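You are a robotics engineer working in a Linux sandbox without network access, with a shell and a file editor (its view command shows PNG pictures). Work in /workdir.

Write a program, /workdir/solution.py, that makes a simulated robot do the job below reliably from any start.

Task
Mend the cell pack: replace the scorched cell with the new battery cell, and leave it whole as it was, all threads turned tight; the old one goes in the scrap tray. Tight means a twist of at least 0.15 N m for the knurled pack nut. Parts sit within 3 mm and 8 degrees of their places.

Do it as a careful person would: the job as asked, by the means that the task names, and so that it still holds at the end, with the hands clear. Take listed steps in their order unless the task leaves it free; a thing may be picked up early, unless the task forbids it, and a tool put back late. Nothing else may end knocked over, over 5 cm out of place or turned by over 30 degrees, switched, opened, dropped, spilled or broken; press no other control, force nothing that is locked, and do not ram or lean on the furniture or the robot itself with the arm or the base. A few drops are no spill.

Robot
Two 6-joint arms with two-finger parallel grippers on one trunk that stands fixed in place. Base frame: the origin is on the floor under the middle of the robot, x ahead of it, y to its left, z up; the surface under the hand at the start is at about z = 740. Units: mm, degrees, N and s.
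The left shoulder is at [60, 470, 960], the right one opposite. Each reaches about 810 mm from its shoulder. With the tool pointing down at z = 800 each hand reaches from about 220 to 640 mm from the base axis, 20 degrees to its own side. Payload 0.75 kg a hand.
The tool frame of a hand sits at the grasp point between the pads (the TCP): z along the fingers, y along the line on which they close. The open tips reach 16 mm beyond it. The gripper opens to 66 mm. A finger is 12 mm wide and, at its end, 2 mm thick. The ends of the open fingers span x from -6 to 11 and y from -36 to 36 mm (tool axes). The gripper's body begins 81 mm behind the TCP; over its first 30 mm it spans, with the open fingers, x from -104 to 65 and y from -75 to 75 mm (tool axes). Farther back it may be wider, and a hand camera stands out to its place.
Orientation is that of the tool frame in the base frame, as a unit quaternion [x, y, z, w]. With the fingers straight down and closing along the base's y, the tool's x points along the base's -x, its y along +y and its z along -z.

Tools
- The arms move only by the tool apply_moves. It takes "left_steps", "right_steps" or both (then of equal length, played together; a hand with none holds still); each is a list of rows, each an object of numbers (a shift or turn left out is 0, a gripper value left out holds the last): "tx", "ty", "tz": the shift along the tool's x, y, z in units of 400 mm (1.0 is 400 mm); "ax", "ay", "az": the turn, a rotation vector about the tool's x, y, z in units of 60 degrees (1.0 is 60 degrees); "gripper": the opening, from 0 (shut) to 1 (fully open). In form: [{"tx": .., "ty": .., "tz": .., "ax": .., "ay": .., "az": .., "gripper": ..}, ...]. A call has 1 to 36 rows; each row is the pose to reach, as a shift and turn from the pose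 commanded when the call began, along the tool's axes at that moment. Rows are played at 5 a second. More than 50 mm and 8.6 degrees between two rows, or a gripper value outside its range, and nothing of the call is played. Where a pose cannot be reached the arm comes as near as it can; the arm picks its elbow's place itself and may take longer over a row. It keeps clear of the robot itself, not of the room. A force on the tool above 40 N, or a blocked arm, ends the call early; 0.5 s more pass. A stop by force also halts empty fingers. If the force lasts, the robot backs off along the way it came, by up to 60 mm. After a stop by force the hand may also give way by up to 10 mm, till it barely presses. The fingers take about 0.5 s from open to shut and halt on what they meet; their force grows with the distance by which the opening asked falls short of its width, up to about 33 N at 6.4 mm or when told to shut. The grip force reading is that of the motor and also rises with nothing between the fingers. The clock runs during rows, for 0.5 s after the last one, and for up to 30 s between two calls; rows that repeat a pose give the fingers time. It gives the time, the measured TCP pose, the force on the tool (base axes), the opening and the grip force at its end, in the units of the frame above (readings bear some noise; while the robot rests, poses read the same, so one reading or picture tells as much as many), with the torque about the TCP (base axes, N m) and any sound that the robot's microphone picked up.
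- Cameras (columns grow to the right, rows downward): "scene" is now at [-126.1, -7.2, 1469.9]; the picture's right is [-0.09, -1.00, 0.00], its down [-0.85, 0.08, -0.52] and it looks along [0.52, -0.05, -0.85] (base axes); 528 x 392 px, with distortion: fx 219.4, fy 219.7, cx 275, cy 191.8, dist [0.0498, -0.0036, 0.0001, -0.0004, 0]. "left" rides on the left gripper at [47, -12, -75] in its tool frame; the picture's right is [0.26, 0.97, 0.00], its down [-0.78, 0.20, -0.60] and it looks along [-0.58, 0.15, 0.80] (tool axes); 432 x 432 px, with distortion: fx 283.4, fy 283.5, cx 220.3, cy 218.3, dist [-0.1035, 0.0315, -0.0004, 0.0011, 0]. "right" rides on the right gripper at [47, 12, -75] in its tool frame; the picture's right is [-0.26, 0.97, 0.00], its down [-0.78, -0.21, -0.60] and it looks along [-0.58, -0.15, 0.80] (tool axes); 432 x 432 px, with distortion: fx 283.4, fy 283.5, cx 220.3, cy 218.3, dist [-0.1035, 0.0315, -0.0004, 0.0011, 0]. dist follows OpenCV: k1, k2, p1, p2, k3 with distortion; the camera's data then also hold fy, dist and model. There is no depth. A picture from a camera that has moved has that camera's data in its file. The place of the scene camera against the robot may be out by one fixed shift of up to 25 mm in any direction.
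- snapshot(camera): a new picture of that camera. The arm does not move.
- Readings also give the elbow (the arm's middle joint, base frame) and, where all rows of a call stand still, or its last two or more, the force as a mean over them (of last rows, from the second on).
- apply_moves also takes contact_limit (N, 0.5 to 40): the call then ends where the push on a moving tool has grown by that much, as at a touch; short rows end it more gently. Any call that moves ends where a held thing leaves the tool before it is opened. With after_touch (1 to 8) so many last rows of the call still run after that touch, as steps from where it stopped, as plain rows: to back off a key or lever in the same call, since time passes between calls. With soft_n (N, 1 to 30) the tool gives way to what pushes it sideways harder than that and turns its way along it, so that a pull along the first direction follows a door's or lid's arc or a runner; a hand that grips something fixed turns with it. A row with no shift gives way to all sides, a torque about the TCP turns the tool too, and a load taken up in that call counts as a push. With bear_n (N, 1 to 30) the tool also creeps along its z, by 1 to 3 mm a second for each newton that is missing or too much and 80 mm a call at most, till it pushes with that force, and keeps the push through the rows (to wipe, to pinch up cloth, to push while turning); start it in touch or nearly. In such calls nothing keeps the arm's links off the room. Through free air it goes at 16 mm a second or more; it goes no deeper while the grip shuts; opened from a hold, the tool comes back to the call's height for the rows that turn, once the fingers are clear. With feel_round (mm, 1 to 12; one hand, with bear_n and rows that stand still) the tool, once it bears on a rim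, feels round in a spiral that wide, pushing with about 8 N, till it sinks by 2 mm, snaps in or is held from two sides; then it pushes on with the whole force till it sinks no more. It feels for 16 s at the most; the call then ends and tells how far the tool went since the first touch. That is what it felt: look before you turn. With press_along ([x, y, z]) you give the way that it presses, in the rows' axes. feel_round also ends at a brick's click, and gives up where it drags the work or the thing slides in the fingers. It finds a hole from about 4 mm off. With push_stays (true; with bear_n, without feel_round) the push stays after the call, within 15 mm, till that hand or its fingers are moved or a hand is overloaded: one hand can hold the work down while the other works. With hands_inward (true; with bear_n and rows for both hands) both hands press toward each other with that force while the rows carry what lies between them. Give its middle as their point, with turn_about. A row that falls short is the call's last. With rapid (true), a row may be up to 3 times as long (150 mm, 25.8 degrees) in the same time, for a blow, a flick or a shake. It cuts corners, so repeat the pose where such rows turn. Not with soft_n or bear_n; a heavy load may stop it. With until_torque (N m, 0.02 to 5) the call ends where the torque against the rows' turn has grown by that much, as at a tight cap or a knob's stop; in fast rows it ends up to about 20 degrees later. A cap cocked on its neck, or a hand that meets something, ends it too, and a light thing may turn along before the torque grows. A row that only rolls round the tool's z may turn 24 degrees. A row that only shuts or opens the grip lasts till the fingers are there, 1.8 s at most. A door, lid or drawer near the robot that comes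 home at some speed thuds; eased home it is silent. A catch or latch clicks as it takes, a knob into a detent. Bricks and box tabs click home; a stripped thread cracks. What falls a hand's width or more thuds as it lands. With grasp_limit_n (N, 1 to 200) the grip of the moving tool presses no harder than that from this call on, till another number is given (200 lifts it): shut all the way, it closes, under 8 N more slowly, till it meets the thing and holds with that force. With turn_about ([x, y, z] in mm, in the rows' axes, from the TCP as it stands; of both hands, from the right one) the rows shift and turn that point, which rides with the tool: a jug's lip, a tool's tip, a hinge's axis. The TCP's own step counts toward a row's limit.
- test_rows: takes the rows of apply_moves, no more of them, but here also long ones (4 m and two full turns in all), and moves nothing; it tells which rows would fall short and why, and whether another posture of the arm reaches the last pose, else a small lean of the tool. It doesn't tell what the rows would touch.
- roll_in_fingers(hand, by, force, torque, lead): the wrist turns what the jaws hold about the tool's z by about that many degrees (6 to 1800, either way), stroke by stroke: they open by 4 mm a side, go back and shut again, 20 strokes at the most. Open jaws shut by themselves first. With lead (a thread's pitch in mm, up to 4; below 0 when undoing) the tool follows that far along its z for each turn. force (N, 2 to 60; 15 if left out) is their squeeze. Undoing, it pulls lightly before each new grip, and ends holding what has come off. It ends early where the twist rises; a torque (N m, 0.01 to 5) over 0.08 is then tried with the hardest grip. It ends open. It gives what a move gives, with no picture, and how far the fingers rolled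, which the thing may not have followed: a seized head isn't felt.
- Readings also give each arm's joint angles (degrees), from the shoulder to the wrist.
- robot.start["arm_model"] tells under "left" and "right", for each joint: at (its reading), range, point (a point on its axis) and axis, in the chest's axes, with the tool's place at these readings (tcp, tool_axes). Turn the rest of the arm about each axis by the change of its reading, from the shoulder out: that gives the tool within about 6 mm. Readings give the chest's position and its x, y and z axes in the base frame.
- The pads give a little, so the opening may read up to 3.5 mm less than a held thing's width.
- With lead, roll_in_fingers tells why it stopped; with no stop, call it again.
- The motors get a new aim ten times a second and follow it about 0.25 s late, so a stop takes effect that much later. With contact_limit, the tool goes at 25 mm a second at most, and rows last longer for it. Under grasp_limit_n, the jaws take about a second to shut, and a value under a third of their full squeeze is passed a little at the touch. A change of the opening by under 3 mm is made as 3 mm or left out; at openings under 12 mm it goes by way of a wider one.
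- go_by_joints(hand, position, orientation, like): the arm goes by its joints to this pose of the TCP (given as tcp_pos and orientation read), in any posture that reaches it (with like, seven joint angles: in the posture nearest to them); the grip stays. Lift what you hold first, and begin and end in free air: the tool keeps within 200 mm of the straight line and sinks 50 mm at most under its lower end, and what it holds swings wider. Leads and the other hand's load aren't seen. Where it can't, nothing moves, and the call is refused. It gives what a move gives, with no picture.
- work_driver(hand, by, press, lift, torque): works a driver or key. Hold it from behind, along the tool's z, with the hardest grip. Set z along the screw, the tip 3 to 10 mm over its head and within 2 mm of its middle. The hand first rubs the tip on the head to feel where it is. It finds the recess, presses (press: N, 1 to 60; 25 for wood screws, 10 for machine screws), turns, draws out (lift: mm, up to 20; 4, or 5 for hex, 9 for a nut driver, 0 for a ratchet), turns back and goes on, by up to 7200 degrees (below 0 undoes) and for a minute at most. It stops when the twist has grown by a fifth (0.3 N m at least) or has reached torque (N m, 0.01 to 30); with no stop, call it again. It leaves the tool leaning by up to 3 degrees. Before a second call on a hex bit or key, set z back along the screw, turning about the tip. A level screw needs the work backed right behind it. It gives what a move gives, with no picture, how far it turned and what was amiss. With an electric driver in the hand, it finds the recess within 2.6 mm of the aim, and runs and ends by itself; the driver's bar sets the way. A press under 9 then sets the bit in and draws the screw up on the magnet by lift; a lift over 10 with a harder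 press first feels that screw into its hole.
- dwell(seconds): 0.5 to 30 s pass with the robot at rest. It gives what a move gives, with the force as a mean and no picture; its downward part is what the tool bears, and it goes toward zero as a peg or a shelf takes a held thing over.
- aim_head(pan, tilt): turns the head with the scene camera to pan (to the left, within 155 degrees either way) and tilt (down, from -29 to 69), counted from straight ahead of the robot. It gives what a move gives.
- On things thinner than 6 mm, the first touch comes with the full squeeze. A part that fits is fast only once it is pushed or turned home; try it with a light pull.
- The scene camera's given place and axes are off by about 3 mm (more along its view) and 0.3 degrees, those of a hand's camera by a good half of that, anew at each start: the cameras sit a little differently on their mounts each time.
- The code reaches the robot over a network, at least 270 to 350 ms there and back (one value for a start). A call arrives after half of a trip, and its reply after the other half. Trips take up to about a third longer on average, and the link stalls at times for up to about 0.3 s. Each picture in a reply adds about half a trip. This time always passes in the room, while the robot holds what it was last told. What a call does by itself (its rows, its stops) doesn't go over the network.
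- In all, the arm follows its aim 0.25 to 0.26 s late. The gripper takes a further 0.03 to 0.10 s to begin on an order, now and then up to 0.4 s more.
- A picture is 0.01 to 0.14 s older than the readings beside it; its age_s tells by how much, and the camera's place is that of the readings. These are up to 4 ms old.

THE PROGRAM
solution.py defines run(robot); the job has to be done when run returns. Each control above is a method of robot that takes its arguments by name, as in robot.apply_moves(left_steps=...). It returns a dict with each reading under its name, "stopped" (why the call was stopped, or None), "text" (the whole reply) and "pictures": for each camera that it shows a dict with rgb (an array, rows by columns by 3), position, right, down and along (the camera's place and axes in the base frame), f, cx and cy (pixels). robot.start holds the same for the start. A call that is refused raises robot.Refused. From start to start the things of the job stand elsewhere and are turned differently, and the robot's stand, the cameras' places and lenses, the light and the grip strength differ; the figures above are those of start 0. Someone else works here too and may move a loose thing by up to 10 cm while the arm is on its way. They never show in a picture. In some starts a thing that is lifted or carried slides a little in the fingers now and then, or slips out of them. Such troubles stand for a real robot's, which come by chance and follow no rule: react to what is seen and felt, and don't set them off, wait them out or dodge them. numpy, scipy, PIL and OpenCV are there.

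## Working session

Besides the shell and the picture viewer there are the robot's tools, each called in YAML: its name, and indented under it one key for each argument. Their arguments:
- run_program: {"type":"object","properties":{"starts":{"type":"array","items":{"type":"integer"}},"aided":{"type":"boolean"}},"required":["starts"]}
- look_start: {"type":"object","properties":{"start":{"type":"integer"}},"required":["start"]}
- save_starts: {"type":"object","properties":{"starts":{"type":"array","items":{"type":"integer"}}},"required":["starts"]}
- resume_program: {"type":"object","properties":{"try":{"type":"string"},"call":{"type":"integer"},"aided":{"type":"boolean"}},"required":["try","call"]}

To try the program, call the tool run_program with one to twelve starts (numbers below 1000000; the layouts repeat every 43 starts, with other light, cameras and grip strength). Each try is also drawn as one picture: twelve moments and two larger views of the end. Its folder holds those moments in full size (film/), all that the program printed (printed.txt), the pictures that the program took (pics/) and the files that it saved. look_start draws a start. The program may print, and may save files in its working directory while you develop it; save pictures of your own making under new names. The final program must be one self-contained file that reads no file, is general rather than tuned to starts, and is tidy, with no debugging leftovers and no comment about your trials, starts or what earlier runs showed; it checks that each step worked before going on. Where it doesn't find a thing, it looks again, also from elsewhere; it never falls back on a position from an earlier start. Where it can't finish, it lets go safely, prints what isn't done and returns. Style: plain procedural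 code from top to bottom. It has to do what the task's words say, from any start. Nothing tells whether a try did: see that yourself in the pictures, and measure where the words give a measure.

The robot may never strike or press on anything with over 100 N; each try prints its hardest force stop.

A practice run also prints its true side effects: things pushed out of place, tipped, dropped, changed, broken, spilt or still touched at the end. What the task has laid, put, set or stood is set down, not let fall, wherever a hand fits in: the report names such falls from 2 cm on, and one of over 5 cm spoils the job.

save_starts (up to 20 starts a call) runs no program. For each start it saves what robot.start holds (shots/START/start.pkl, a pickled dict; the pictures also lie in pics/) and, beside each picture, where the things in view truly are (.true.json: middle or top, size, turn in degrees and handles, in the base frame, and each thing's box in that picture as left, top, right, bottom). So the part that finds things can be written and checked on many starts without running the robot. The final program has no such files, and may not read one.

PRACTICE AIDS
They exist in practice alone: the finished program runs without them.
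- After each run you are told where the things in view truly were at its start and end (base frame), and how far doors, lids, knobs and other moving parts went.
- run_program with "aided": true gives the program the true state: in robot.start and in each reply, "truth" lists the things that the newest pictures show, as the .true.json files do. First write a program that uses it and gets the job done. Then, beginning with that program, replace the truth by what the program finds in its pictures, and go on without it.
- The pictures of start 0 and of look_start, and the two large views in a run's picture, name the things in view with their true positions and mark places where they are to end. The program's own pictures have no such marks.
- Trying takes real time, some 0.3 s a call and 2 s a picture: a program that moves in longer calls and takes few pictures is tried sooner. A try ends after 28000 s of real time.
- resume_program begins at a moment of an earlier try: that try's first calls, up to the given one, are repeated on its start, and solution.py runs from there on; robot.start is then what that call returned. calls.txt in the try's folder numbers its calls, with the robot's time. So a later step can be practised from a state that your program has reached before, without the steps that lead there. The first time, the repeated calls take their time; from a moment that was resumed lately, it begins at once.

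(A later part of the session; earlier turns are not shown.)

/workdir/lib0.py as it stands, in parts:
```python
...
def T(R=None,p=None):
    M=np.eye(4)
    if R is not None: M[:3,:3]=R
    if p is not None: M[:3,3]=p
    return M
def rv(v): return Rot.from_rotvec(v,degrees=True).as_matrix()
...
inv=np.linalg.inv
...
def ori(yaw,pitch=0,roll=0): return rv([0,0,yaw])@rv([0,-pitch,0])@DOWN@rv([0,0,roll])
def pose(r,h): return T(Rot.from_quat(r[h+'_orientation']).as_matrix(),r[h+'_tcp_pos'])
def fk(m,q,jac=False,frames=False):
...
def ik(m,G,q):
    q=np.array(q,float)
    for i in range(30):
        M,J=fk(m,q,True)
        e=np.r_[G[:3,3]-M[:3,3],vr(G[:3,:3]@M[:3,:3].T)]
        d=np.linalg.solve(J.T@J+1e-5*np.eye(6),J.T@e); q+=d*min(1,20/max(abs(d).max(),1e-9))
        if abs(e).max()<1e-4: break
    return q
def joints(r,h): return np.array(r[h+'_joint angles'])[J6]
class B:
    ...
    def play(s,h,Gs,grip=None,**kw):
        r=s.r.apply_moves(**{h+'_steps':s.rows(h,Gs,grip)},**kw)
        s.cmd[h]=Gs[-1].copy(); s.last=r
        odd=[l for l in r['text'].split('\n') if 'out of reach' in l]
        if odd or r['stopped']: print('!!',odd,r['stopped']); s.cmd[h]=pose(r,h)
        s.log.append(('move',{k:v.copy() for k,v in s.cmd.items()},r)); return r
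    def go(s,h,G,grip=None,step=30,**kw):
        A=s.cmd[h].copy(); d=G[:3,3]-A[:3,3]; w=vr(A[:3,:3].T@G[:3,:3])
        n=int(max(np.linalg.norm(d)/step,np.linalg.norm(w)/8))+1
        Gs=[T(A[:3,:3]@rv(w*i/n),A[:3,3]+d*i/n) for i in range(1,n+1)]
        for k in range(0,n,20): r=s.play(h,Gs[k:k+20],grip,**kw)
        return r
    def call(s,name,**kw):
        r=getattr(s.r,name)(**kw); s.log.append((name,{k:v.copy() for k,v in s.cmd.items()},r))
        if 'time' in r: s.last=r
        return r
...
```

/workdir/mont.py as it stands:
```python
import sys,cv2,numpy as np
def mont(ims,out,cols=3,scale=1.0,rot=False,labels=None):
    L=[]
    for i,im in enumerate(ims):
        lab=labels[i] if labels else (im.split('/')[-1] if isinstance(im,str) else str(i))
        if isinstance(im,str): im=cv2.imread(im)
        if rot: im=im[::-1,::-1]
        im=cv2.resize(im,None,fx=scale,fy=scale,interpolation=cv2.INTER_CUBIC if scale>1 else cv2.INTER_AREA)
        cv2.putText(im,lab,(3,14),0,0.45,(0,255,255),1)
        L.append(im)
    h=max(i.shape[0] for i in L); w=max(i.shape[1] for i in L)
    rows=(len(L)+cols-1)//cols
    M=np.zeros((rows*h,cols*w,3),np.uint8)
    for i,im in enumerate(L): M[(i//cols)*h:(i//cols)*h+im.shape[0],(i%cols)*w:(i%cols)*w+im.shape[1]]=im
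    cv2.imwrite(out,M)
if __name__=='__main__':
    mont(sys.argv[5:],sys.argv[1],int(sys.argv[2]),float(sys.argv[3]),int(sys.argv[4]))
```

View /tmp/a.png

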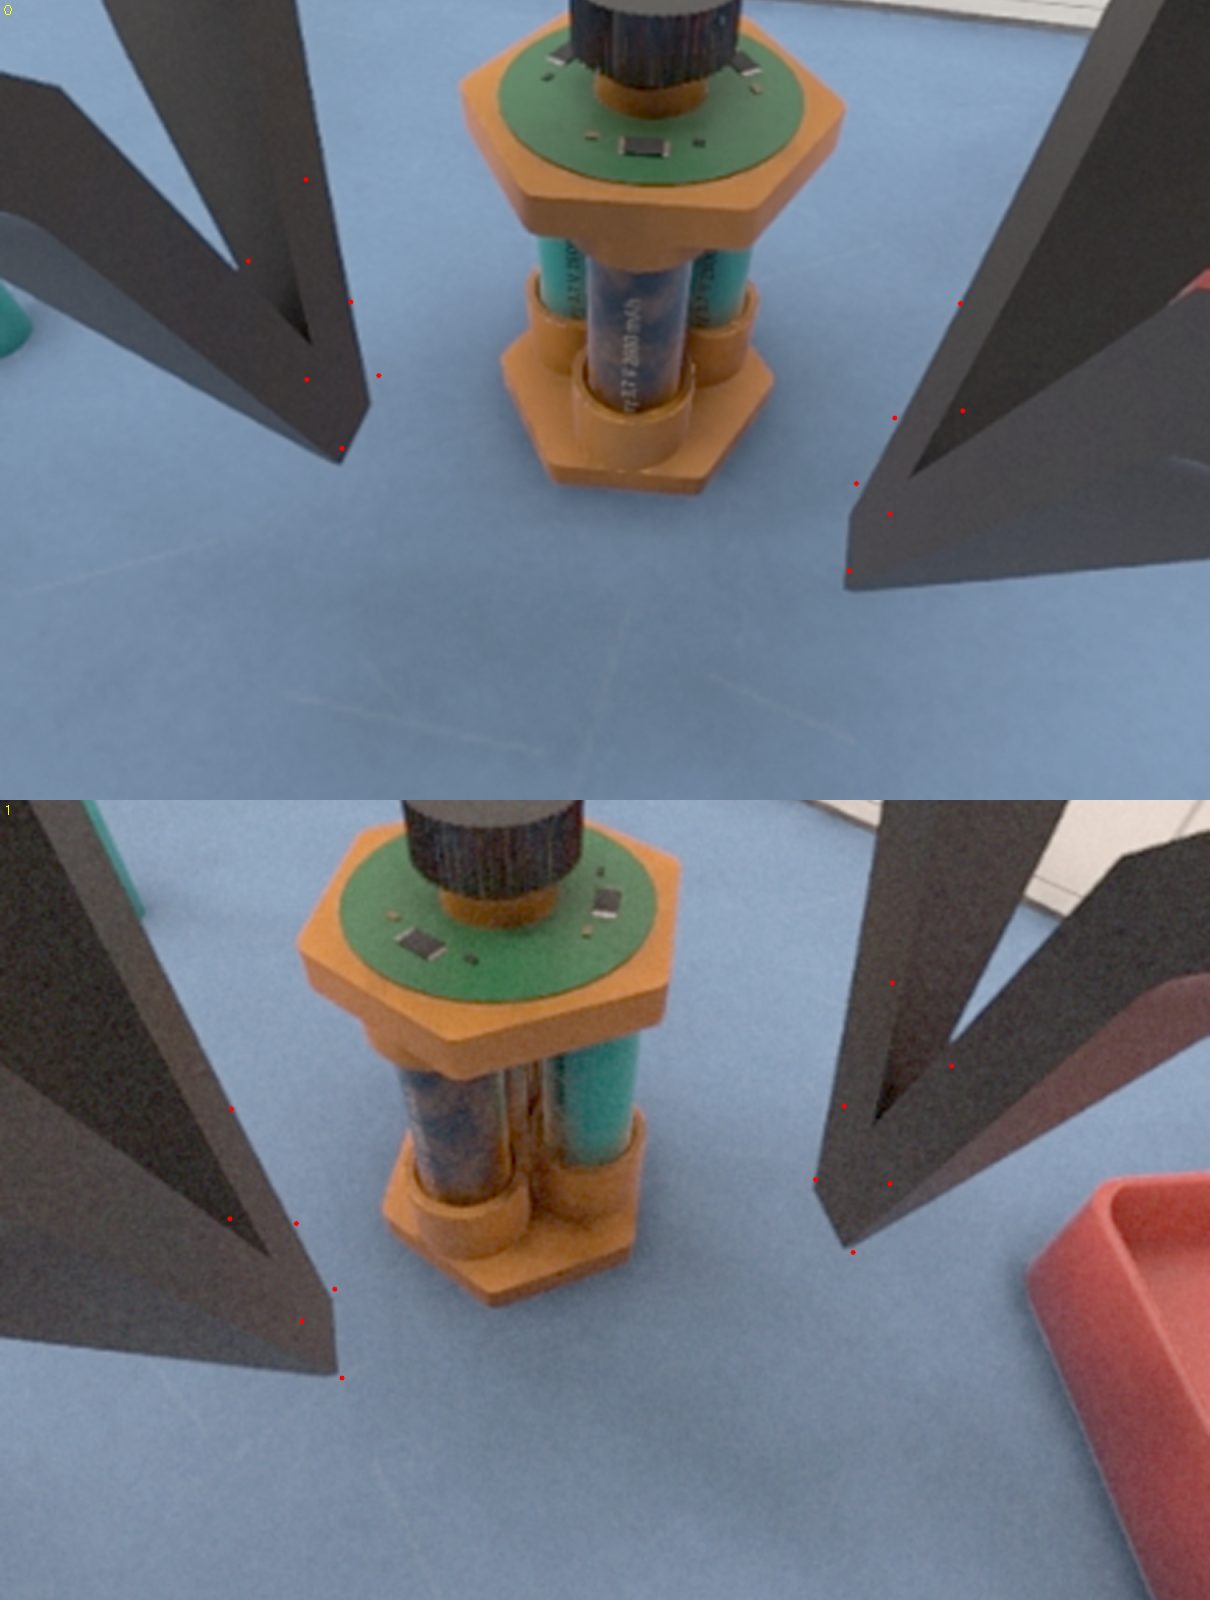

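```bash
cd /workdir; cat > vis0.py <<'E'
from lib0 import *
import cv2
def camT(p): return T(Rot.from_matrix(np.array([p['right'],p['down'],p['along']]).T).as_matrix(),p['position'])
def xf(M,X): return np.asarray(X,float)@M[:3,:3].T+M[:3,3]
def project(p,X):
    X=np.asarray(X,float); z=np.maximum(X[...,2],1e-3)
    x,y=X[...,0]/z,X[...,1]/z; k1,k2,p1,p2,k3=p['dist']; r=np.minimum(x*x+y*y,4)
    g=1+k1*r+k2*r*r+k3*r**3
    return np.stack([p['f']*(x*g+2*p1*x*y+p2*(r+2*x*x))+p['cx'],p['fy']*(y*g+p1*(r+2*y*y)+2*p2*x*y)+p['cy']],-1)
def rays(p,u):
    K=np.array([[p['f'],0,p['cx']],[0,p['fy'],p['cy']],[0,0,1]])
    v=cv2.undistortPoints(np.asarray(u,float).reshape(-1,1,2),K,np.asarray(p['dist'],float))[:,0]
    return np.c_[v,np.ones(len(v))]
def ramp(x,a,b): return np.clip((x-a)/(b-a),0,1)
BG,ORANGE,GREEN,TEAL,BLACK,WHITE,OTHER,HIDDEN=range(8)
def classify(p):
    im=p['rgb'].astype(np.float32); p['im']=im
    s=cv2.GaussianBlur(im,(0,0),0.7)+6
    R,G,Bl=s[...,0],s[...,1],s[...,2]
    rg=np.log(R/G); bg=np.log(Bl/G)
    P=np.zeros(im.shape[:2]+(8,),np.float32)
    P[...,ORANGE]=ramp(rg,0.1,0.4)*ramp(-bg,0.15,0.45)
    P[...,GREEN]=ramp(-rg,0.0,0.3)*ramp(-bg,0.1,0.3)
    P[...,TEAL]=ramp(-rg,0.5,0.9)*ramp(bg,-0.4,-0.25)*ramp(-bg,-0.2,-0.05)
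    P[...,BLACK]=ramp(-np.hypot(rg,bg),-0.35,-0.15)*ramp(-s.max(-1),-110,-70)
    P[...,WHITE]=ramp(-np.hypot(rg,bg),-0.4,-0.2)*ramp(s.min(-1),90,130)
    p['P']=P
    return p
def solid(kind,r,z0,z1,side,top=None,xy=(0,0),hole=0.0): return dict(kind=kind,r=r,z0=z0,z1=z1,side=side,top=side if top is None else top,xy=np.array(xy,float),hole=hole)
HEXN=np.array([[np.cos(a),np.sin(a)] for a in np.radians([30,90,150])])
def cast(solids,o,D):
    best=np.full(len(D),np.inf); mat=np.zeros(len(D),int)
    with np.errstate(all='ignore'):
      for s in solids:
        c=o[:2]-s['xy']; d=D[:,:2]
        za,zb=(s['z0']-o[2])/D[:,2],(s['z1']-o[2])/D[:,2]
        zi,zo=np.minimum(za,zb),np.maximum(za,zb)
        def circ(r):
            A=(d*d).sum(1);Bq=d@c;h=np.sqrt(Bq*Bq-A*(c@c-r*r)); return (-Bq-h)/A,(-Bq+h)/A
        if s['kind']=='hex':
            a=s['r']*np.sqrt(.75); dn=d@HEXN.T; cn=HEXN@c
            t1,t2=(-a-cn)/dn,(a-cn)/dn; si,so=np.minimum(t1,t2).max(1),np.maximum(t1,t2).min(1)
        else: si,so=circ(s['r'])
        ti,to=np.maximum(si,zi),np.minimum(so,zo)
        if s['hole']:
            hi,ho=circ(s['hole']); ti=np.where((ti>hi)&(ti<ho),ho,ti)
        ok=(ti<to)&(ti<best)&(ti>0)
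        best[ok]=ti[ok]; mat[ok]=np.where(ti==zi,s['top'],s['side'])[ok]
    return best,mat
def outline(solids,o,step=2.0):
    X=[];Tg=[];ID=[]
    for k,s in enumerate(solids):
        def add(x,t): X.append(x+np.r_[s['xy'],0]);Tg.append(np.broadcast_to(t,x.shape));ID.append(np.full(len(x),k))
        nz=s.setdefault('nz',max(1,int((s['z1']-s['z0'])/step))); zs=s['z0']+(np.arange(nz)+.5)/nz*(s['z1']-s['z0'])
        if s['kind']=='hex':
            C=s['r']*np.array([[np.cos(a),np.sin(a)] for a in np.radians(np.arange(0,361,60))])
            f=np.linspace(.08,.92,14)[:,None]
            for a,b in zip(C,C[1:]):
                for z in(s['z0'],s['z1']): add(np.c_[a+(b-a)*f,np.full(len(f),z)],np.r_[b-a,0]/s['r'])
        else:
            for key,r,z in [('a',s['r'],s['z0']),('b',s['r'],s['z1'])]+([('c',s['hole'],s['z1'])] if s['hole'] else []):
                a=np.linspace(0,2*np.pi,s.setdefault('n'+key,max(8,int(2*np.pi*r/step))),endpoint=False)
                add(np.c_[r*np.cos(a),r*np.sin(a),np.full(len(a),z)],np.c_[-np.sin(a),np.cos(a),0*a])
            c=o[:2]-s['xy']; dist=np.hypot(*c)
            for sg in(-1,1):
                a=np.arctan2(c[1],c[0])+sg*np.arccos(min(1,s['r']/dist))
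                add(np.c_[np.full(nz,s['r']*np.cos(a)),np.full(nz,s['r']*np.sin(a)),zs],np.array([0,0,1.]))
    return np.vstack(X),np.vstack(Tg),np.concatenate(ID)
def unit(v): return v/np.maximum(np.linalg.norm(v,axis=-1,keepdims=True),1e-9)
def sample(im,U):
    x,y=U[...,0].astype(np.float32),U[...,1].astype(np.float32)
    return np.concatenate([cv2.remap(im[...,i:i+4],x,y,cv2.INTER_LINEAR,borderMode=cv2.BORDER_REPLICATE) for i in range(0,im.shape[2],4)],-1)
def match(p,solids,M,reach):
    o=inv(M)[:3,3]; X,Tg,ID=outline(solids,o)
    D=X-o; dist=np.linalg.norm(D,axis=1); N=unit(np.cross(D,Tg)); px=(dist/p['f'])[:,None]
    n=len(X); t,m=cast(solids,o,unit(np.vstack([D-.03*N,D+.03*N,D-2.2*px*N,D+2.2*px*N]))); t=t.reshape(4,n); m=m.reshape(4,n)
    u=project(p,xf(M,X)); tg=unit(project(p,xf(M,X+.1*Tg))-u); nn=np.c_[-tg[:,1],tg[:,0]]
    nn*=np.sign(((project(p,xf(M,X+.1*N))-u)*nn).sum(1))[:,None]
    H,W=p['im'].shape[:2]
    ok=(abs(t[:2].min(0)-dist)<2.5)&(m[0]!=m[1])&(m[0]==m[2])&(m[1]==m[3])&(u>3).all(1)&(u<[W-4,H-4]).all(1)
    ok&=~(np.isin(m[0],(BG,OTHER))&np.isin(m[1],(BG,OTHER)))
    idx=np.flatnonzero(ok)
    if 'mask' in p: idx=idx[~p['mask'][u[idx,1].astype(int),u[idx,0].astype(int)]]
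    u,nn,a,b=u[idx],nn[idx],m[0,idx],m[1,idx]
    s=np.arange(-reach-3,reach+4); P=sample(p['P'],u[:,None]+s[None,:,None]*nn[:,None]); k=np.arange(len(u))
    S=(P[k,:,a]-P[k,:,b])/((~np.isin(a,(BG,OTHER))).astype(int)+(~np.isin(b,(BG,OTHER))))[:,None]
    resp=(S[:,:-6]+S[:,1:-5]+S[:,2:-4]-S[:,4:-2]-S[:,5:-1]-S[:,6:])/3; s=s[3:-3]
    j=(resp*(1-.3*(s/reach)**2)).argmax(1); w=resp[k,j]; off=s[j].astype(float)
    f=np.linspace(-2.25,2.25,10)
    for it in range(2):
        C=sample(p['im'],u[:,None]+(off[:,None]+f)[...,None]*nn[:,None]); d=C[:,0]-C[:,-1]
        g=np.clip(((C-C[:,-1:])*d[:,None]).sum(-1)/((d*d).sum(-1)[:,None]+1e-6),0,1)
        off+=np.clip(g.sum(1)*.5-2.5,-1,1)
    return idx,X[idx],u+off[:,None]*nn,nn,ramp(w,.2,.5),off,ID[idx]
def nudge(M,d): return M@T(rv(d[3:]),d[:3])
def fit(p,solids,M,reaches=(25,15,10,6,4,3,3)):
    for reach in reaches:
        idx,X,U,nn,w,off,_=match(p,solids,M,reach)
        M0=M
        for it in range(4):
            r=((project(p,xf(M,X))-U)*nn).sum(1)
            J=np.array([(((project(p,xf(nudge(M,e*.01),X))-U)*nn).sum(1)-r)/.01 for e in np.eye(6)]).T
            ww=w/(1+(r/(reach/(2+it)))**2)
            M=nudge(M,-np.linalg.solve(J.T@(J*ww[:,None])+np.diag([.01]*3+[.1]*3)*reach,J.T@(r*ww)))
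    good=(w>.5)&(abs(r)<1)
    return M,good.mean(),np.sqrt((r[good]**2).mean())
def draw(p,solids,M,sc=3):
    idx,X,U,nn,w,off,_=match(p,solids,M,3); u=project(p,xf(M,X))
    im=cv2.resize((255*(p['rgb'][:,:,::-1]/255.)**0.7).astype(np.uint8),None,fx=sc,fy=sc,interpolation=cv2.INTER_CUBIC)
    for a,ww,o in zip(u,w,off): cv2.circle(im,tuple(((a+.5)*sc).astype(int)),1,(0,255,0) if ww>.5 and abs(o)<.7 else (0,0,255),-1)
    c=((u.min(0)+u.max(0))/2*sc).astype(int); h=100*sc; c=np.clip(c,h,432*sc-h)
    return im[c[1]-h:c[1]+h,c[0]-h:c[0]+h]
GEO=dict(R=32,bt=8,rc=15.5,cupo=11.8,cupi=9.8,cuph=26,cr=9.15,tc0=67,tco=11.8,t0=74,t1=81,pr=25,p1=81.6,br=8.5,n0=87,n1=101,nr=13)
def pack(g):
    S=[solid('hex',g['R'],0,g['bt'],ORANGE),solid('hex',g['R'],g['t0'],g['t1'],ORANGE),solid('cyl',g['pr'],g['t1'],g['p1'],GREEN),solid('cyl',g['br'],g['p1'],g['n0'],ORANGE),solid('cyl',g['nr'],g['n0'],g['n1'],BLACK)]
    for k in range(3):
        xy=g['rc']*np.array([np.cos(k*2*np.pi/3),np.sin(k*2*np.pi/3)])
        S+=[solid('cyl',g['cupo'],g['bt'],g['cuph'],ORANGE,xy=xy,hole=g['cupi']),solid('cyl',g['cr'],8,73,TEAL if k else OTHER,xy=xy),solid('cyl',g['tco'],g['tc0'],g['t0'],ORANGE,xy=xy)]
    return S
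E
cat > an3.py <<'E'
from vis0 import *
from mont import *
import time
np.set_printoptions(precision=2,suppress=True,linewidth=200)
L=pickle.load(open('runs/005_start1/log.pkl','rb'))
pics=[(c,classify(r['pictures'][c[0]])) for k,c,r in L if k=='snap'][1:]
W=T(rv([0,0,178]),[332,-8,740]); g=dict(GEO); Ms=[]
t=time.time()
for (h,r),p in pics:
    M=inv(camT(p))@W
    n,lab,st,cen=cv2.connectedComponentsWithStats((p['P'][...,GREEN]>.5).astype(np.uint8))
    c=xf(M,[0,0,82]); u=project(p,c)
    k=min([i for i in range(1,n) if st[i,4]>500],key=lambda i:np.linalg.norm(cen[i]-u))
    d=rays(p,st[k,:2]+st[k,2:4]/2)[0]; M[:3,3]+=d*c[2]-c
    M,q,e=fit(p,pack(g),M); Ms.append(M)
print(time.time()-t)
keys=[k for k in g if k not in('n1',)]
for it in range(5):
    A=np.zeros((len(keys),)*2);bb=np.zeros(len(keys));Q=[]
    for i,(c,p) in enumerate(pics):
        S=pack(g);M,q,e=fit(p,S,Ms[i],(5,3));Ms[i]=M;Q.append((q,e))
        idx,X,U,nn,w,off,_=match(p,S,M,6 if it<2 else 3); o=inv(M)[:3,3]
        res=lambda M,X:((project(p,xf(M,X))-U)*nn).sum(1)
        r=res(M,X);J=[(res(nudge(M,e*.01),X)-r)/.01 for e in np.eye(6)]
        for k in keys:
            S2=pack({**g,k:g[k]+.01})
            for a,b in zip(S,S2): b.update({x:a[x] for x in a if x[0]=='n'})
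            J.append((res(M,outline(S2,o)[0][idx])-r)/.01)
        J=np.array(J).T;ww=w/(1+(r/(2 if it<2 else .7))**2);H=J.T@(J*ww[:,None]);gr=J.T@(r*ww)
        K=H[6:,:6]@inv(H[:6,:6]);A+=H[6:,6:]-K@H[:6,6:];bb+=gr[6:]-K@gr[:6]
    d=-np.linalg.solve(A+np.eye(len(keys))*5,bb)
    for k,x in zip(keys,d): g[k]+=x
    print({k:round(float(v),2) for k,v in g.items()},np.mean(Q,0),np.min(Q,0))
pickle.dump((g,Ms),open('/tmp/ms.pkl','wb'))
mont([draw(pics[i][1],pack(g),Ms[i]) for i in (3,9,15,35,43,51)],'/tmp/a.png',3,.8,True)
E
python3 an3.py
```

```text
4.876449823379517
{'R': 32.5, 'bt': 6.96, 'rc': 15.58, 'cupo': 12.22, 'cupi': 9.77, 'cuph': 25.55, 'cr': 9.13, 'tc0': 66.62, 'tco': 12.43, 't0': 73.97, 't1': 80.8, 'pr': 25.16, 'p1': 81.53, 'br': 9.21, 'n0': 87.68, 'n1': 101.0, 'nr': 12.97} [0.63 0.37] [0.43 0.23]
{'R': 32.88, 'bt': 6.16, 'rc': 15.6, 'cupo': 12.42, 'cupi': 9.73, 'cuph': 25.11, 'cr': 9.16, 'tc0': 66.6, 'tco': 12.89, 't0': 73.93, 't1': 80.65, 'pr': 25.38, 'p1': 81.39, 'br': 9.34, 'n0': 89.62, 'n1': 101.0, 'nr': 13.07} [0.67 0.31] [0.47 0.21]
{'R': 32.95, 'bt': 6.28, 'rc': 15.58, 'cupo': 12.48, 'cupi': 9.7, 'cuph': 24.82, 'cr': 9.23, 'tc0': 66.6, 'tco': 12.88, 't0': 74.06, 't1': 80.66, 'pr': 25.39, 'p1': 81.48, 'br': 9.41, 'n0': 89.83, 'n1': 101.0, 'nr': 13.13} [0.7 0.3] [0.51 0.21]
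{'R': 32.98, 'bt': 6.43, 'rc': 15.56, 'cupo': 12.52, 'cupi': 9.65, 'cuph': 24.56, 'cr': 9.26, 'tc0': 66.54, 'tco': 12.87, 't0': 74.09, 't1': 80.66, 'pr': 25.41, 'p1': 81.5, 'br': 9.43, 'n0': 89.91, 'n1': 101.0, 'nr': 13.16} [0.71 0.28] [0.5  0.15]
{'R': 33.01, 'bt': 6.51, 'rc': 15.54, 'cupo': 12.55, 'cupi': 9.59, 'cuph': 24.29, 'cr': 9.29, 'tc0': 66.48, 'tco': 12.87, 't0': 74.11, 't1': 80.65, 'pr': 25.42, 'p1': 81.49, 'br': 9.45, 'n0': 89.93, 'n1': 101.0, 'nr': 13.18} [0.71 0.28] [0.5  0.14]
```

View /tmp/a.png

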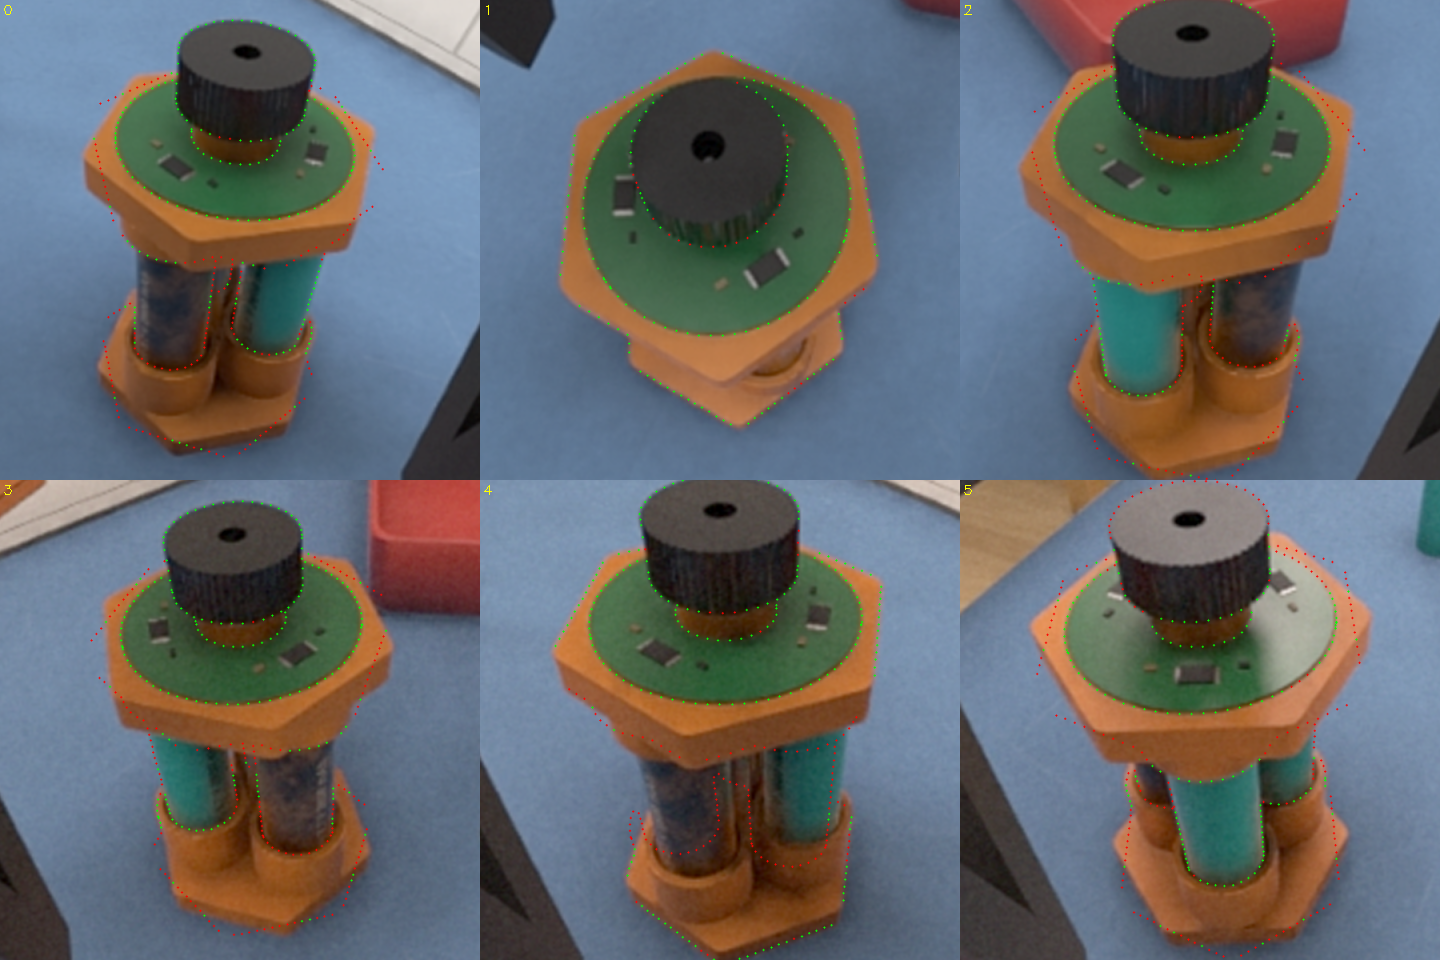

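```bash
cd /workdir; sed -i 's/np.radians(\[30,90,150\])/np.radians([0,60,120])/; s/np.arange(0,361,60)/np.arange(30,391,60)/' vis0.py; python3 an3.py | tail -2
cat > an4.py <<'E'
from vis0 import *
np.set_printoptions(precision=2,suppress=True,linewidth=200)
L=pickle.load(open('runs/005_start1/log.pkl','rb')); m=L[0][2]['arm_model']
pics=[(c,r['pictures'][c[0]]) for k,c,r in L if k=='snap'][1:]
g,Ms=pickle.load(open('/tmp/ms.pkl','rb'))
W=T(rv([0,0,178]),[332,-8,740])
for i,(((h,r),p),M) in enumerate(zip(pics,Ms)):
    E=inv(pose(r,h))@camT(p)
    if i in(0,32): E0=inv(pose(L[0][2],h))@camT(L[0][2]['pictures'][h])
    rd=camT(p)@inv(E0)
    true=W@inv(M)@inv(E0)
    q=ik(m[h],rd,joints(r,h)); qt=ik(m[h],true,q)
    print(h[0],q.round(0),'dp',true[:3,3]-rd[:3,3],'dr',vr(true[:3,:3]@rd[:3,:3].T),'dq',qt-q)
E
python3 an4.py
```

```text
{'R': 32.47, 'bt': 7.78, 'rc': 15.53, 'cupo': 12.42, 'cupi': 8.93, 'cuph': 24.72, 'cr': 9.28, 'tc0': 66.33, 'tco': 12.25, 't0': 72.86, 't1': 80.95, 'pr': 25.11, 'p1': 81.58, 'br': 9.23, 'n0': 90.14, 'n1': 101.0, 'nr': 13.01} [0.9  0.26] [0.73 0.18]
{'R': 32.49, 'bt': 7.73, 'rc': 15.51, 'cupo': 12.44, 'cupi': 8.93, 'cuph': 24.91, 'cr': 9.3, 'tc0': 66.35, 'tco': 12.3, 't0': 72.83, 't1': 80.95, 'pr': 25.12, 'p1': 81.59, 'br': 9.25, 'n0': 90.18, 'n1': 101.0, 'nr': 13.02} [0.9  0.26] [0.73 0.17]
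l [60. 44. 53. -0. 83. 90.] dp [-3.33 -7.95  2.41] dr [-0.38 -3.05  0.36] dq [ 1.62 -0.33  0.21 -2.58 -1.64  2.3 ]
l [60. 45. 56. -0. 78. 90.] dp [-3.85 -7.91  2.23] dr [-0.46 -3.    0.18] dq [ 1.63 -0.46  0.49 -2.53 -1.84  2.36]
l [65. 46. 57. -0. 76. 94.] dp [-4.46 -9.43  2.45] dr [-0.78 -2.73  0.3 ] dq [ 1.62 -0.04 -0.33 -2.31 -1.41  2.48]
l [67. 48. 58. -0. 74. 96.] dp [-5.22 -9.8   1.21] dr [-0.49 -3.26 -0.01] dq [ 1.91  0.24 -0.62 -3.01 -1.23  2.76]
l [61. 46. 52. -0. 84. 51.] dp [-3.42 -7.7   2.35] dr [-0.09 -3.2   0.41] dq [ 1.69 -0.21 -0.03 -2.77 -1.3   2.49]
l [60. 46. 56. -0. 78. 51.] dp [-3.49 -7.62  2.15] dr [-0.11 -3.11  0.18] dq [ 1.67 -0.24  0.1  -2.78 -1.39  2.45]
l [64. 42. 68. -0. 71. 54.] dp [-4.64 -7.93  1.7 ] dr [-0.43 -3.18 -0.24] dq [ 1.84 -0.31  0.27 -2.86 -1.64  2.62]
l [65. 41. 73. -0. 67. 55.] dp [-5.28 -8.74  1.21] dr [-0.53 -3.13 -0.29] dq [ 1.95 -0.12  0.02 -2.92 -1.56  2.92]
l [60. 44. 52. -0. 84. 10.] dp [-2.79 -6.95  2.57] dr [-0.2  -3.32  0.34] dq [ 1.63 -0.48  0.46 -2.87 -1.7   2.32]
l [60. 45. 55. -0. 79. 10.] dp [-2.7  -7.09  1.97] dr [-0.18 -3.22  0.08] dq [ 1.6  -0.36  0.36 -2.84 -1.66  2.26]
l [61. 39. 73. -0. 69. 11.] dp [-3.19 -6.99  1.51] dr [-0.32 -3.36 -0.45] dq [ 1.78 -0.46  0.59 -3.05 -1.92  2.55]
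l [61. 38. 80. -0. 63. 11.] dp [-3.76 -7.31  0.96] dr [-0.39 -3.31 -0.44] dq [ 1.89 -0.41  0.6  -3.13 -2.01  2.96]
l [ 60.  44.  52.  -0.  84. -29.] dp [-2.06 -7.2   2.15] dr [-0.05 -3.46  0.42] dq [ 1.65 -0.22  0.06 -3.07 -1.49  2.44]
l [ 60.  45.  55.  -0.  79. -30.] dp [-2.03 -7.27  1.94] dr [-0.1  -3.43  0.2 ] dq [ 1.62 -0.25  0.17 -3.06 -1.59  2.45]
l [ 58.  40.  71.  -0.  70. -32.] dp [-2.14 -6.68  1.54] dr [-0.12 -3.44 -0.07] dq [ 1.7  -0.5   0.64 -3.09 -1.96  2.8 ]
l [ 57.  38.  79.  -0.  64. -33.] dp [-2.13 -6.3   1.44] dr [-0.25 -3.31 -0.52] dq [ 1.66 -0.6   0.86 -3.01 -2.16  2.57]
l [ 60.  44.  52.  -0.  84. -70.] dp [-1.46 -7.73  2.13] dr [-0.29 -3.52  0.41] dq [ 1.6  -0.26  0.15 -3.01 -1.79  2.37]
l [ 60.  46.  55.  -0.  79. -70.] dp [-1.59 -7.8   1.93] dr [-0.35 -3.61  0.33] dq [ 1.62 -0.36  0.39 -3.12 -2.01  2.59]
l [ 56.  45.  63.  -0.  73. -74.] dp [-1.15 -6.54  1.86] dr [-0.13 -3.36 -0.09] dq [ 1.5  -0.56  0.71 -2.89 -2.04  2.35]
l [ 54.  45.  66.  -0.  70. -76.] dp [-0.65 -6.36  1.76] dr [-0.02 -3.4  -0.12] dq [ 1.49 -0.55  0.74 -3.   -2.09  2.51]
l [60. 45. 55. -0. 80. 10.] dp [-2.86 -6.84  2.24] dr [-0.15 -3.29  0.16] dq [ 1.63 -0.45  0.47 -2.9  -1.68  2.35]
l [61. 45. 55. -0. 80. 10.] dp [-2.8  -6.92  1.96] dr [-0.23 -3.26  0.1 ] dq [ 1.6  -0.45  0.53 -2.84 -1.78  2.26]
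l [61. 45. 55. -0. 80. 10.] dp [-2.72 -6.99  1.93] dr [-0.23 -3.18  0.06] dq [ 1.58 -0.4   0.43 -2.77 -1.71  2.16]
l [61. 47. 54. -0. 80. 11.] dp [-2.64 -7.05  2.06] dr [-0.17 -3.26  0.03] dq [ 1.59 -0.38  0.35 -2.82 -1.63  2.2 ]
l [60. 47. 55. -0. 80. 11.] dp [-2.9  -6.78  1.76] dr [-0.14 -3.29  0.08] dq [ 1.62 -0.45  0.55 -2.87 -1.74  2.32]
l [60. 46. 56. -0. 80. 11.] dp [-2.75 -6.85  1.75] dr [-0.15 -3.26 -0.06] dq [ 1.6  -0.41  0.46 -2.82 -1.69  2.18]
l [60. 46. 54. -0. 80. 10.] dp [-2.86 -6.63  1.96] dr [-0.17 -3.31 -0.  ] dq [ 1.61 -0.52  0.64 -2.87 -1.79  2.2 ]
l [60. 46. 55.  0. 80. 10.] dp [-2.99 -6.97  1.77] dr [-0.14 -3.29  0.01] dq [ 1.64 -0.42  0.48 -2.87 -1.71  2.26]
l [60. 46. 55. -0. 80. 10.] dp [-3.04 -7.21  1.82] dr [-0.13 -3.32  0.07] dq [ 1.67 -0.37  0.4  -2.91 -1.67  2.35]
l [60. 46. 55. -0. 81. 10.] dp [-2.78 -6.92  1.79] dr [-0.18 -3.27 -0.02] dq [ 1.61 -0.43  0.49 -2.83 -1.74  2.16]
l [60. 46. 55. -0. 80. 10.] dp [-2.88 -6.97  1.85] dr [-0.14 -3.29 -0.  ] dq [ 1.63 -0.4   0.44 -2.88 -1.68  2.23]
l [60. 46. 55. -0. 80. 11.] dp [-2.95 -6.97  1.82] dr [-0.16 -3.31  0.03] dq [ 1.64 -0.43  0.5  -2.89 -1.74  2.27]
r [60. 40. 59. -0. 81. 90.] dp [-2.85  5.04  1.71] dr [-0.3  -2.   -0.65] dq [ 1.24  0.06 -0.42 -1.94 -0.33  2.19]
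r [60. 42. 62. -0. 76. 90.] dp [-2.92  4.89  1.32] dr [-0.21 -1.95 -0.65] dq [ 1.2  -0.04 -0.16 -1.88 -0.54  2.32]
r [64. 44. 62. -0. 74. 94.] dp [-3.73  5.62  1.04] dr [-0.29 -2.07 -0.66] dq [ 1.35  0.25 -0.65 -2.1  -0.18  2.59]
r [66. 46. 63. -0. 72. 96.] dp [-4.67  5.36  0.85] dr [-0.22 -2.17 -0.14] dq [ 1.45  0.13 -0.38 -2.21 -0.36  2.28]
r [59. 42. 58. -0. 81. 49.] dp [-3.11  3.1   1.63] dr [-0.39 -2.1  -0.87] dq [ 1.19 -0.39  0.41 -2.   -0.68  2.43]
r [59. 42. 62. -0. 76. 49.] dp [-3.42  3.49  1.61] dr [-0.39 -1.97 -0.65] dq [ 1.21 -0.3   0.26 -1.98 -0.57  2.36]
r [63. 39. 73. -0. 69. 52.] dp [-4.26  3.16  1.24] dr [-0.17 -2.11 -0.23] dq [ 1.35 -0.45  0.6  -2.09 -0.89  2.41]
r [64. 39. 78. -0. 64. 54.] dp [-4.23  2.86  0.84] dr [ 0.01 -2.1   0.22] dq [ 1.34 -0.49  0.76 -2.12 -1.12  2.11]
r [59. 41. 59. -0. 81.  9.] dp [-2.17  1.7   1.69] dr [-0.23 -2.01 -0.64] dq [ 0.98 -0.67  0.92 -1.89 -1.03  1.95]
r [59. 42. 61. -0. 76.  9.] dp [-2.41  1.85  1.42] dr [-0.24 -1.91 -0.54] dq [ 0.98 -0.6   0.85 -1.85 -0.97  1.99]
r [60. 37. 77. -0. 67. 10.] dp [-2.51  1.27  1.6 ] dr [-0.47 -1.61  0.02] dq [ 0.97 -0.41  0.42 -1.76 -0.37  1.69]
r [60. 35. 85. -0. 61. 10.] dp [-2.7   1.26  0.67] dr [-0.01 -2.06 -0.03] dq [ 1.11 -0.68  1.12 -2.07 -1.4   2.2 ]
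r [ 59.  41.  58.  -0.  81. -31.] dp [-0.8   1.02  1.84] dr [-0.27 -1.96 -0.45] dq [ 0.81 -0.6   0.76 -1.87 -0.89  1.58]
r [ 59.  43.  61.  -0.  76. -31.] dp [-0.78  1.14  1.23] dr [-0.16 -1.8  -0.22] dq [ 0.74 -0.56  0.82 -1.71 -1.01  1.39]
r [ 57.  38.  76.  -0.  67. -33.] dp [-0.4   0.63  1.27] dr [-0.39 -1.85 -0.19] dq [ 0.77 -0.49  0.65 -1.91 -0.81  1.75]
r [ 55.  37.  83.  -0.  62. -34.] dp [-0.32  0.39  0.73] dr [-0.01 -1.86  0.13] dq [ 0.69 -0.66  1.09 -1.77 -1.44  1.45]
r [ 59.  41.  57.  -0.  81. -70.] dp [0.84 1.64 1.57] dr [-0.18 -2.   -0.55] dq [ 0.69 -0.34  0.34 -1.85 -0.83  1.53]
r [ 59.  43.  61.  -0.  76. -71.] dp [0.54 1.7  1.2 ] dr [-0.11 -1.88 -0.38] dq [ 0.67 -0.36  0.45 -1.75 -0.93  1.47]
r [ 55.  43.  67.  -0.  72. -74.] dp [1.22 1.34 1.03] dr [-0.27 -1.92 -0.24] dq [ 0.62 -0.33  0.42 -1.82 -0.93  1.49]
r [ 53.  43.  69.  -0.  68. -77.] dp [1.47 0.87 0.92] dr [-0.33 -1.88 -0.33] dq [ 0.58 -0.35  0.49 -1.84 -0.97  1.62]
r [59. 42. 61. -0. 77.  9.] dp [-2.5   1.63  1.69] dr [-0.27 -1.99 -0.54] dq [ 1.01 -0.68  0.94 -1.91 -0.99  2.  ]
r [59. 42. 61. -0. 77.  9.] dp [-2.61  1.71  1.51] dr [-0.22 -1.92 -0.48] dq [ 0.99 -0.66  0.95 -1.84 -1.02  1.91]
r [59. 42. 61. -0. 77.  9.] dp [-2.64  1.68  1.59] dr [-0.17 -1.96 -0.52] dq [ 1.   -0.73  1.06 -1.85 -1.12  1.96]
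r [59. 43. 62. -0. 77.  9.] dp [-2.32  1.69  1.39] dr [-0.32 -1.99 -0.52] dq [ 1.   -0.59  0.84 -1.91 -0.93  2.02]
r [59. 43. 60. -0. 77.  9.] dp [-2.73  1.67  1.51] dr [-0.25 -1.96 -0.49] dq [ 1.02 -0.69  1.01 -1.87 -1.04  1.97]
r [59. 43. 61. -0. 77.  9.] dp [-2.66  1.71  1.38] dr [-0.23 -2.   -0.41] dq [ 1.02 -0.7   1.04 -1.88 -1.11  1.92]
r [59. 43. 61. -0. 77. 10.] dp [-2.7   1.55  1.42] dr [-0.26 -1.98 -0.43] dq [ 1.01 -0.71  1.06 -1.89 -1.08  1.92]
r [59. 43. 61.  0. 77.  9.] dp [-2.5   1.48  1.47] dr [-0.23 -1.99 -0.42] dq [ 0.99 -0.74  1.09 -1.88 -1.13  1.88]
r [59. 43. 61. -0. 77.  9.] dp [-2.6   1.71  1.48] dr [-0.28 -2.   -0.57] dq [ 1.02 -0.67  0.97 -1.91 -1.02  2.06]
r [59. 43. 61. -0. 77.  9.] dp [-2.63  1.86  1.62] dr [-0.27 -1.98 -0.48] dq [ 1.03 -0.65  0.9  -1.9  -0.98  1.98]
r [59. 43. 61. -0. 77.  9.] dp [-2.57  1.83  1.45] dr [-0.28 -1.99 -0.52] dq [ 1.02 -0.64  0.9  -1.89 -1.    2.01]
r [59. 43. 61. -0. 77.  9.] dp [-2.48  1.64  1.28] dr [-0.25 -1.98 -0.46] dq [ 1.   -0.67  1.   -1.87 -1.07  1.93]
```

View /tmp/a.png

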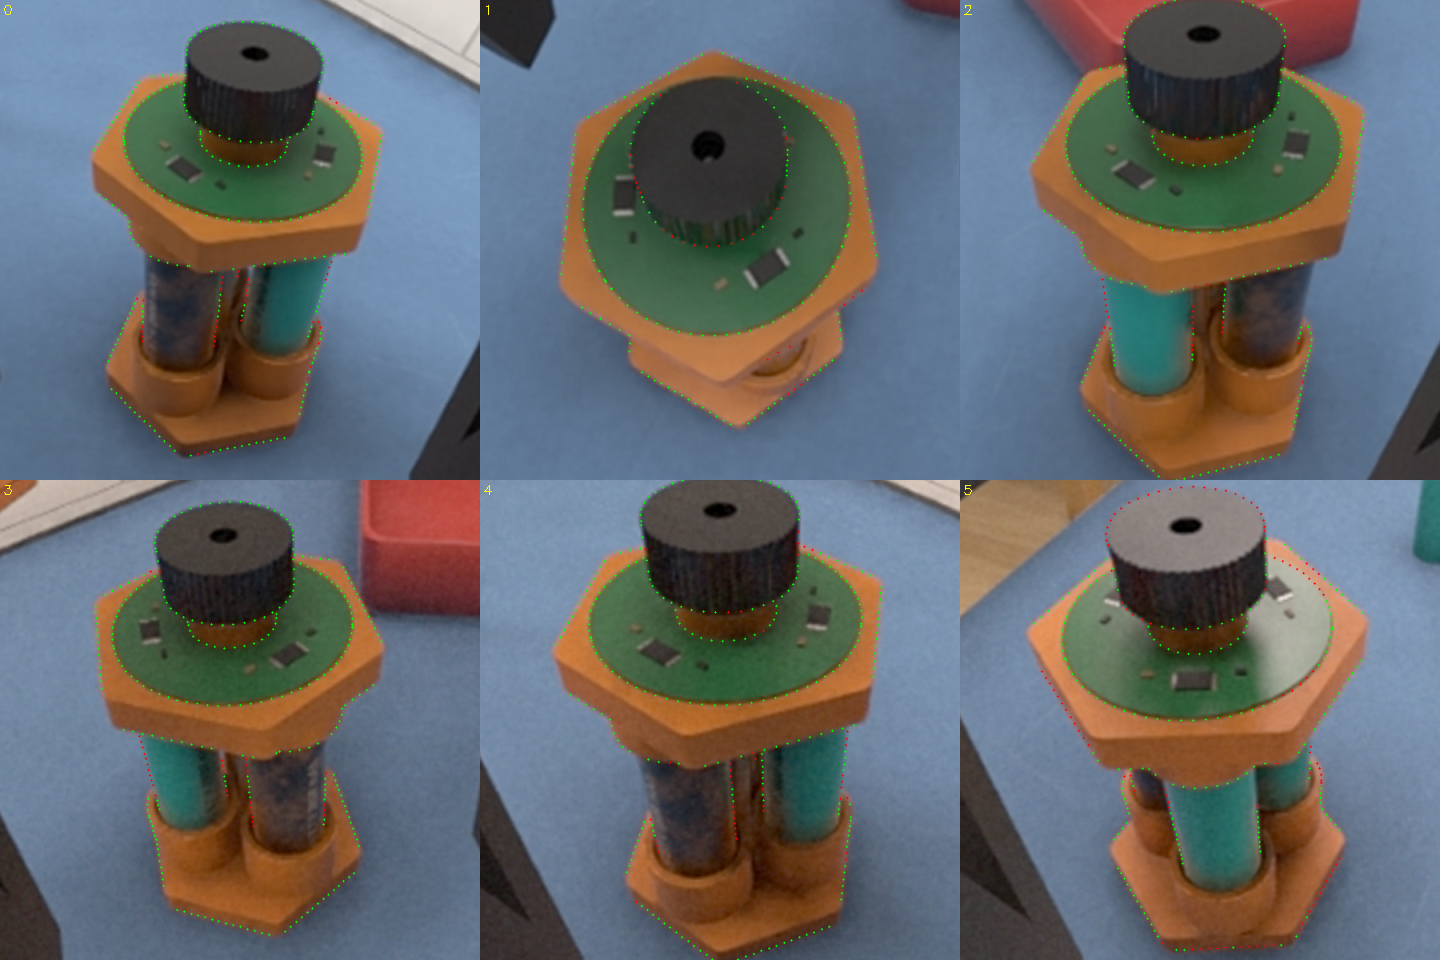

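```bash
cd /workdir; cat > an5.py <<'E'
from vis0 import *
from scipy.optimize import least_squares
np.set_printoptions(precision=2,suppress=True,linewidth=200)
L=pickle.load(open('runs/005_start1/log.pkl','rb')); m=L[0][2]['arm_model']
pics=[(c,r['pictures'][c[0]]) for k,c,r in L if k=='snap'][1:]
g,Ms=pickle.load(open('/tmp/ms.pkl','rb'))
for h in('left','right'):
    D=[(r,p,M) for ((hh,r),p),M in zip(pics,Ms) if hh==h]
    E0=inv(pose(L[0][2],h))@camT(L[0][2]['pictures'][h]); print(E0[:3,3],vr(E0[:3,:3]))
    qs=[ik(m[h],camT(p)@inv(E0),joints(r,h)) for r,p,M in D]
    def res(x,raw=False):
        W=T(rv([0,0,178+x[14]]),[332+x[12],-8+x[13],740]); E=T(p=x[6:9])@E0@T(rv(x[9:12])); out=[]
        for q,(r,p,M) in zip(qs,D):
            A=fk(m[h],q+x[:6])@E@M@T(p=[0,0,80]); B=W@T(p=[0,0,80])
            out.append(np.r_[A[:3,3]-B[:3,3],vr(A[:3,:3]@B[:3,:3].T)])
        if raw: return np.array(out)
        return np.r_[np.ravel(out)/.15,x[:6]/2,x[6:9]/1.5,x[9:12]/.2,x[12:]/[20,20,5]]
    s=least_squares(res,np.zeros(15)); print(h,s.x); r=res(s.x,True); print(r.std(0),abs(r).max(0))
for s in range(6):
    d=pickle.load(open(f'shots/{s}/start.pkl','rb'))
    for h in('left','right'):
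        E0=inv(pose(d,h))@camT(d['pictures'][h]); print(h,E0[:3,3],vr(E0[:3,:3]),d['pictures'][h]['cx'],d['pictures'][h]['dist'])
E
python3 an5.py
```

```text
[ 47.17 -12.08 -74.58] [-31.26 -23.96  72.48]
left [ 0.75 -0.12  0.12 -2.75 -1.92  1.09  1.25  0.36 -1.16  0.07  0.15  0.08  7.55  3.69 -0.37]
[0.29 0.22 0.25 0.08 0.11 0.12] [0.8  0.57 0.61 0.21 0.31 0.26]
[ 46.24  14.33 -75.12] [-25.6  -33.4  100.85]
right [ 0.49 -0.05  0.14 -1.93 -0.83  1.79  2.9   0.03 -1.47 -0.05 -0.01  0.03  3.66 -2.66 -0.39]
[0.25 0.2  0.26 0.1  0.1  0.13] [0.65 0.61 0.5  0.3  0.35 0.29]
left [ 46.9  -13.   -74.95] [-31.32 -24.05  72.46] 220.3 [-0.1   0.03 -0.    0.    0.  ]
right [ 47.11  11.42 -74.89] [-25.71 -33.36 100.93] 220.3 [-0.1   0.03 -0.    0.    0.  ]
left [ 47.17 -12.08 -74.58] [-31.26 -23.96  72.48] 220.3 [-0.1   0.03 -0.    0.    0.  ]
right [ 46.24  14.33 -75.12] [-25.6  -33.4  100.85] 220.3 [-0.1   0.03 -0.    0.    0.  ]
left [ 47.2  -12.53 -75.16] [-31.05 -23.94  72.44] 220.3 [-0.1   0.03 -0.    0.    0.  ]
right [ 48.2   11.94 -75.14] [-25.51 -33.44 100.78] 220.3 [-0.1   0.03 -0.    0.    0.  ]
left [ 46.75 -12.43 -75.16] [-31.13 -23.95  72.53] 220.3 [-0.1   0.03 -0.    0.    0.  ]
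right [ 46.05  12.89 -74.69] [-25.6 -33.5 100.9] 220.3 [-0.1   0.03 -0.    0.    0.  ]
left [ 47.38 -12.53 -75.11] [-31.25 -24.    72.5 ] 220.3 [-0.1   0.03 -0.    0.    0.  ]
right [ 48.05  12.49 -74.87] [-25.66 -33.35 100.92] 220.3 [-0.1   0.03 -0.    0.    0.  ]
left [ 46.48 -12.84 -75.07] [-31.18 -23.91  72.44] 220.3 [-0.1   0.03 -0.    0.    0.  ]
right [ 46.07  12.22 -74.87] [-25.83 -33.41 100.82] 220.3 [-0.1   0.03 -0.    0.    0.  ]
```

```bash
cd /workdir; cat > solution.py <<'E'
import sys; sys.path.insert(0,'/workdir')
from lib0 import *
np.set_printoptions(precision=2,suppress=True,linewidth=200)
def run(robot):
    b=B(robot); h='left'; m=b.model[h]; f=open('o.txt','w')
    b.go('right',T(ori(0),[300,-330,1050]))
    def show(tag):
        r=b.last;q=joints(r,h); print(tag,r['time'],ik(m,pose(r,h),q)-ik(m,b.cmd[h],q),np.array(r[h+'_tcp_pos'])-b.cmd[h][:3,3],r[h+'_wrist_force'],r[h+'_moment'],file=f)
    def watch(tag,ts=(.5,1,2,5,10)):
        show(tag)
        for t in ts: b.call('dwell',seconds=t); show('   ')
    G=T(ori(-50),[332,-8,880]); U=T(p=[0,0,40])@G
    b.go(h,U); b.go(h,G); watch('down')
    b.go(h,U); watch('up',(.5,1,2,5,10,20))
    b.go(h,G); show('down')
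    q=ik(m,G,joints(b.last,h))
    for amp in(1,2):
        b.play(h,[fk(m,q+amp*np.array([.5,1.,-1.,1,1.5,1])*(1-i/11)*(-1)**i) for i in range(12)]); watch('dither',(1,5))
    b.play(h,[fk(m,q+np.array([.5,1.5,-1.5,1,1.5,1])*(1-i/23)*(-1)**(i//2)) for i in range(24)]); watch('slowdither',(1,5))
    for d in([0,0,1],[0,0,-1],[1,0,0],[0,-1,0]):
        for i in range(5):
            b.go(h,T(p=np.array(d)*2)@b.cmd[h]); show(f'step{d}')
    print(b.last['text'],file=f)
E
```

```text
(no output)
```

run_program:
  starts: [1]
  aided: true

```text
start 1: the program ran to its end; ended at 132 s after 45 calls; force stops 0; side effects: none; picture: runs/006_start1/film.png
truly, at the start (base frame, mm): cell pack base middle [332.0, -8.0, 787.0], turned -92.0 degrees; battery cell middle [339.0, -22.0, 780.0], turned -92.0 degrees; battery cell middle [338.0, 161.0, 772.0], turned -91.0 degrees; cell pack top middle [332.0, -8.0, 817.0], turned -92.0 degrees; knurled pack nut middle [332.0, -8.0, 834.0], turned -92.0 degrees; scorched cell middle [316.0, -8.0, 780.0], turned -92.0 degrees; scrap top [382.0, -201.0, 744.0], turned -50.0 degrees; scrap tray middle [382.0, -201.0, 757.0], turned -50.0 degrees; leaflet middle [626.0, -51.0, 873.0], turned -97.0 degrees
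truly, at the end (base frame, mm): cell pack base middle [332.0, -8.0, 787.0], turned -92.0 degrees; battery cell middle [338.0, 161.0, 772.0], turned -91.0 degrees; cell pack top middle [332.0, -8.0, 817.0], turned -92.0 degrees; knurled pack nut middle [332.0, -8.0, 834.0], turned -92.0 degrees; scorched cell middle [316.0, -8.0, 780.0], turned -92.0 degrees; scrap top [382.0, -201.0, 744.0], turned -50.0 degrees; scrap tray middle [382.0, -201.0, 757.0], turned -50.0 degrees; leaflet middle [626.0, -51.0, 873.0], turned -97.0 degrees
```

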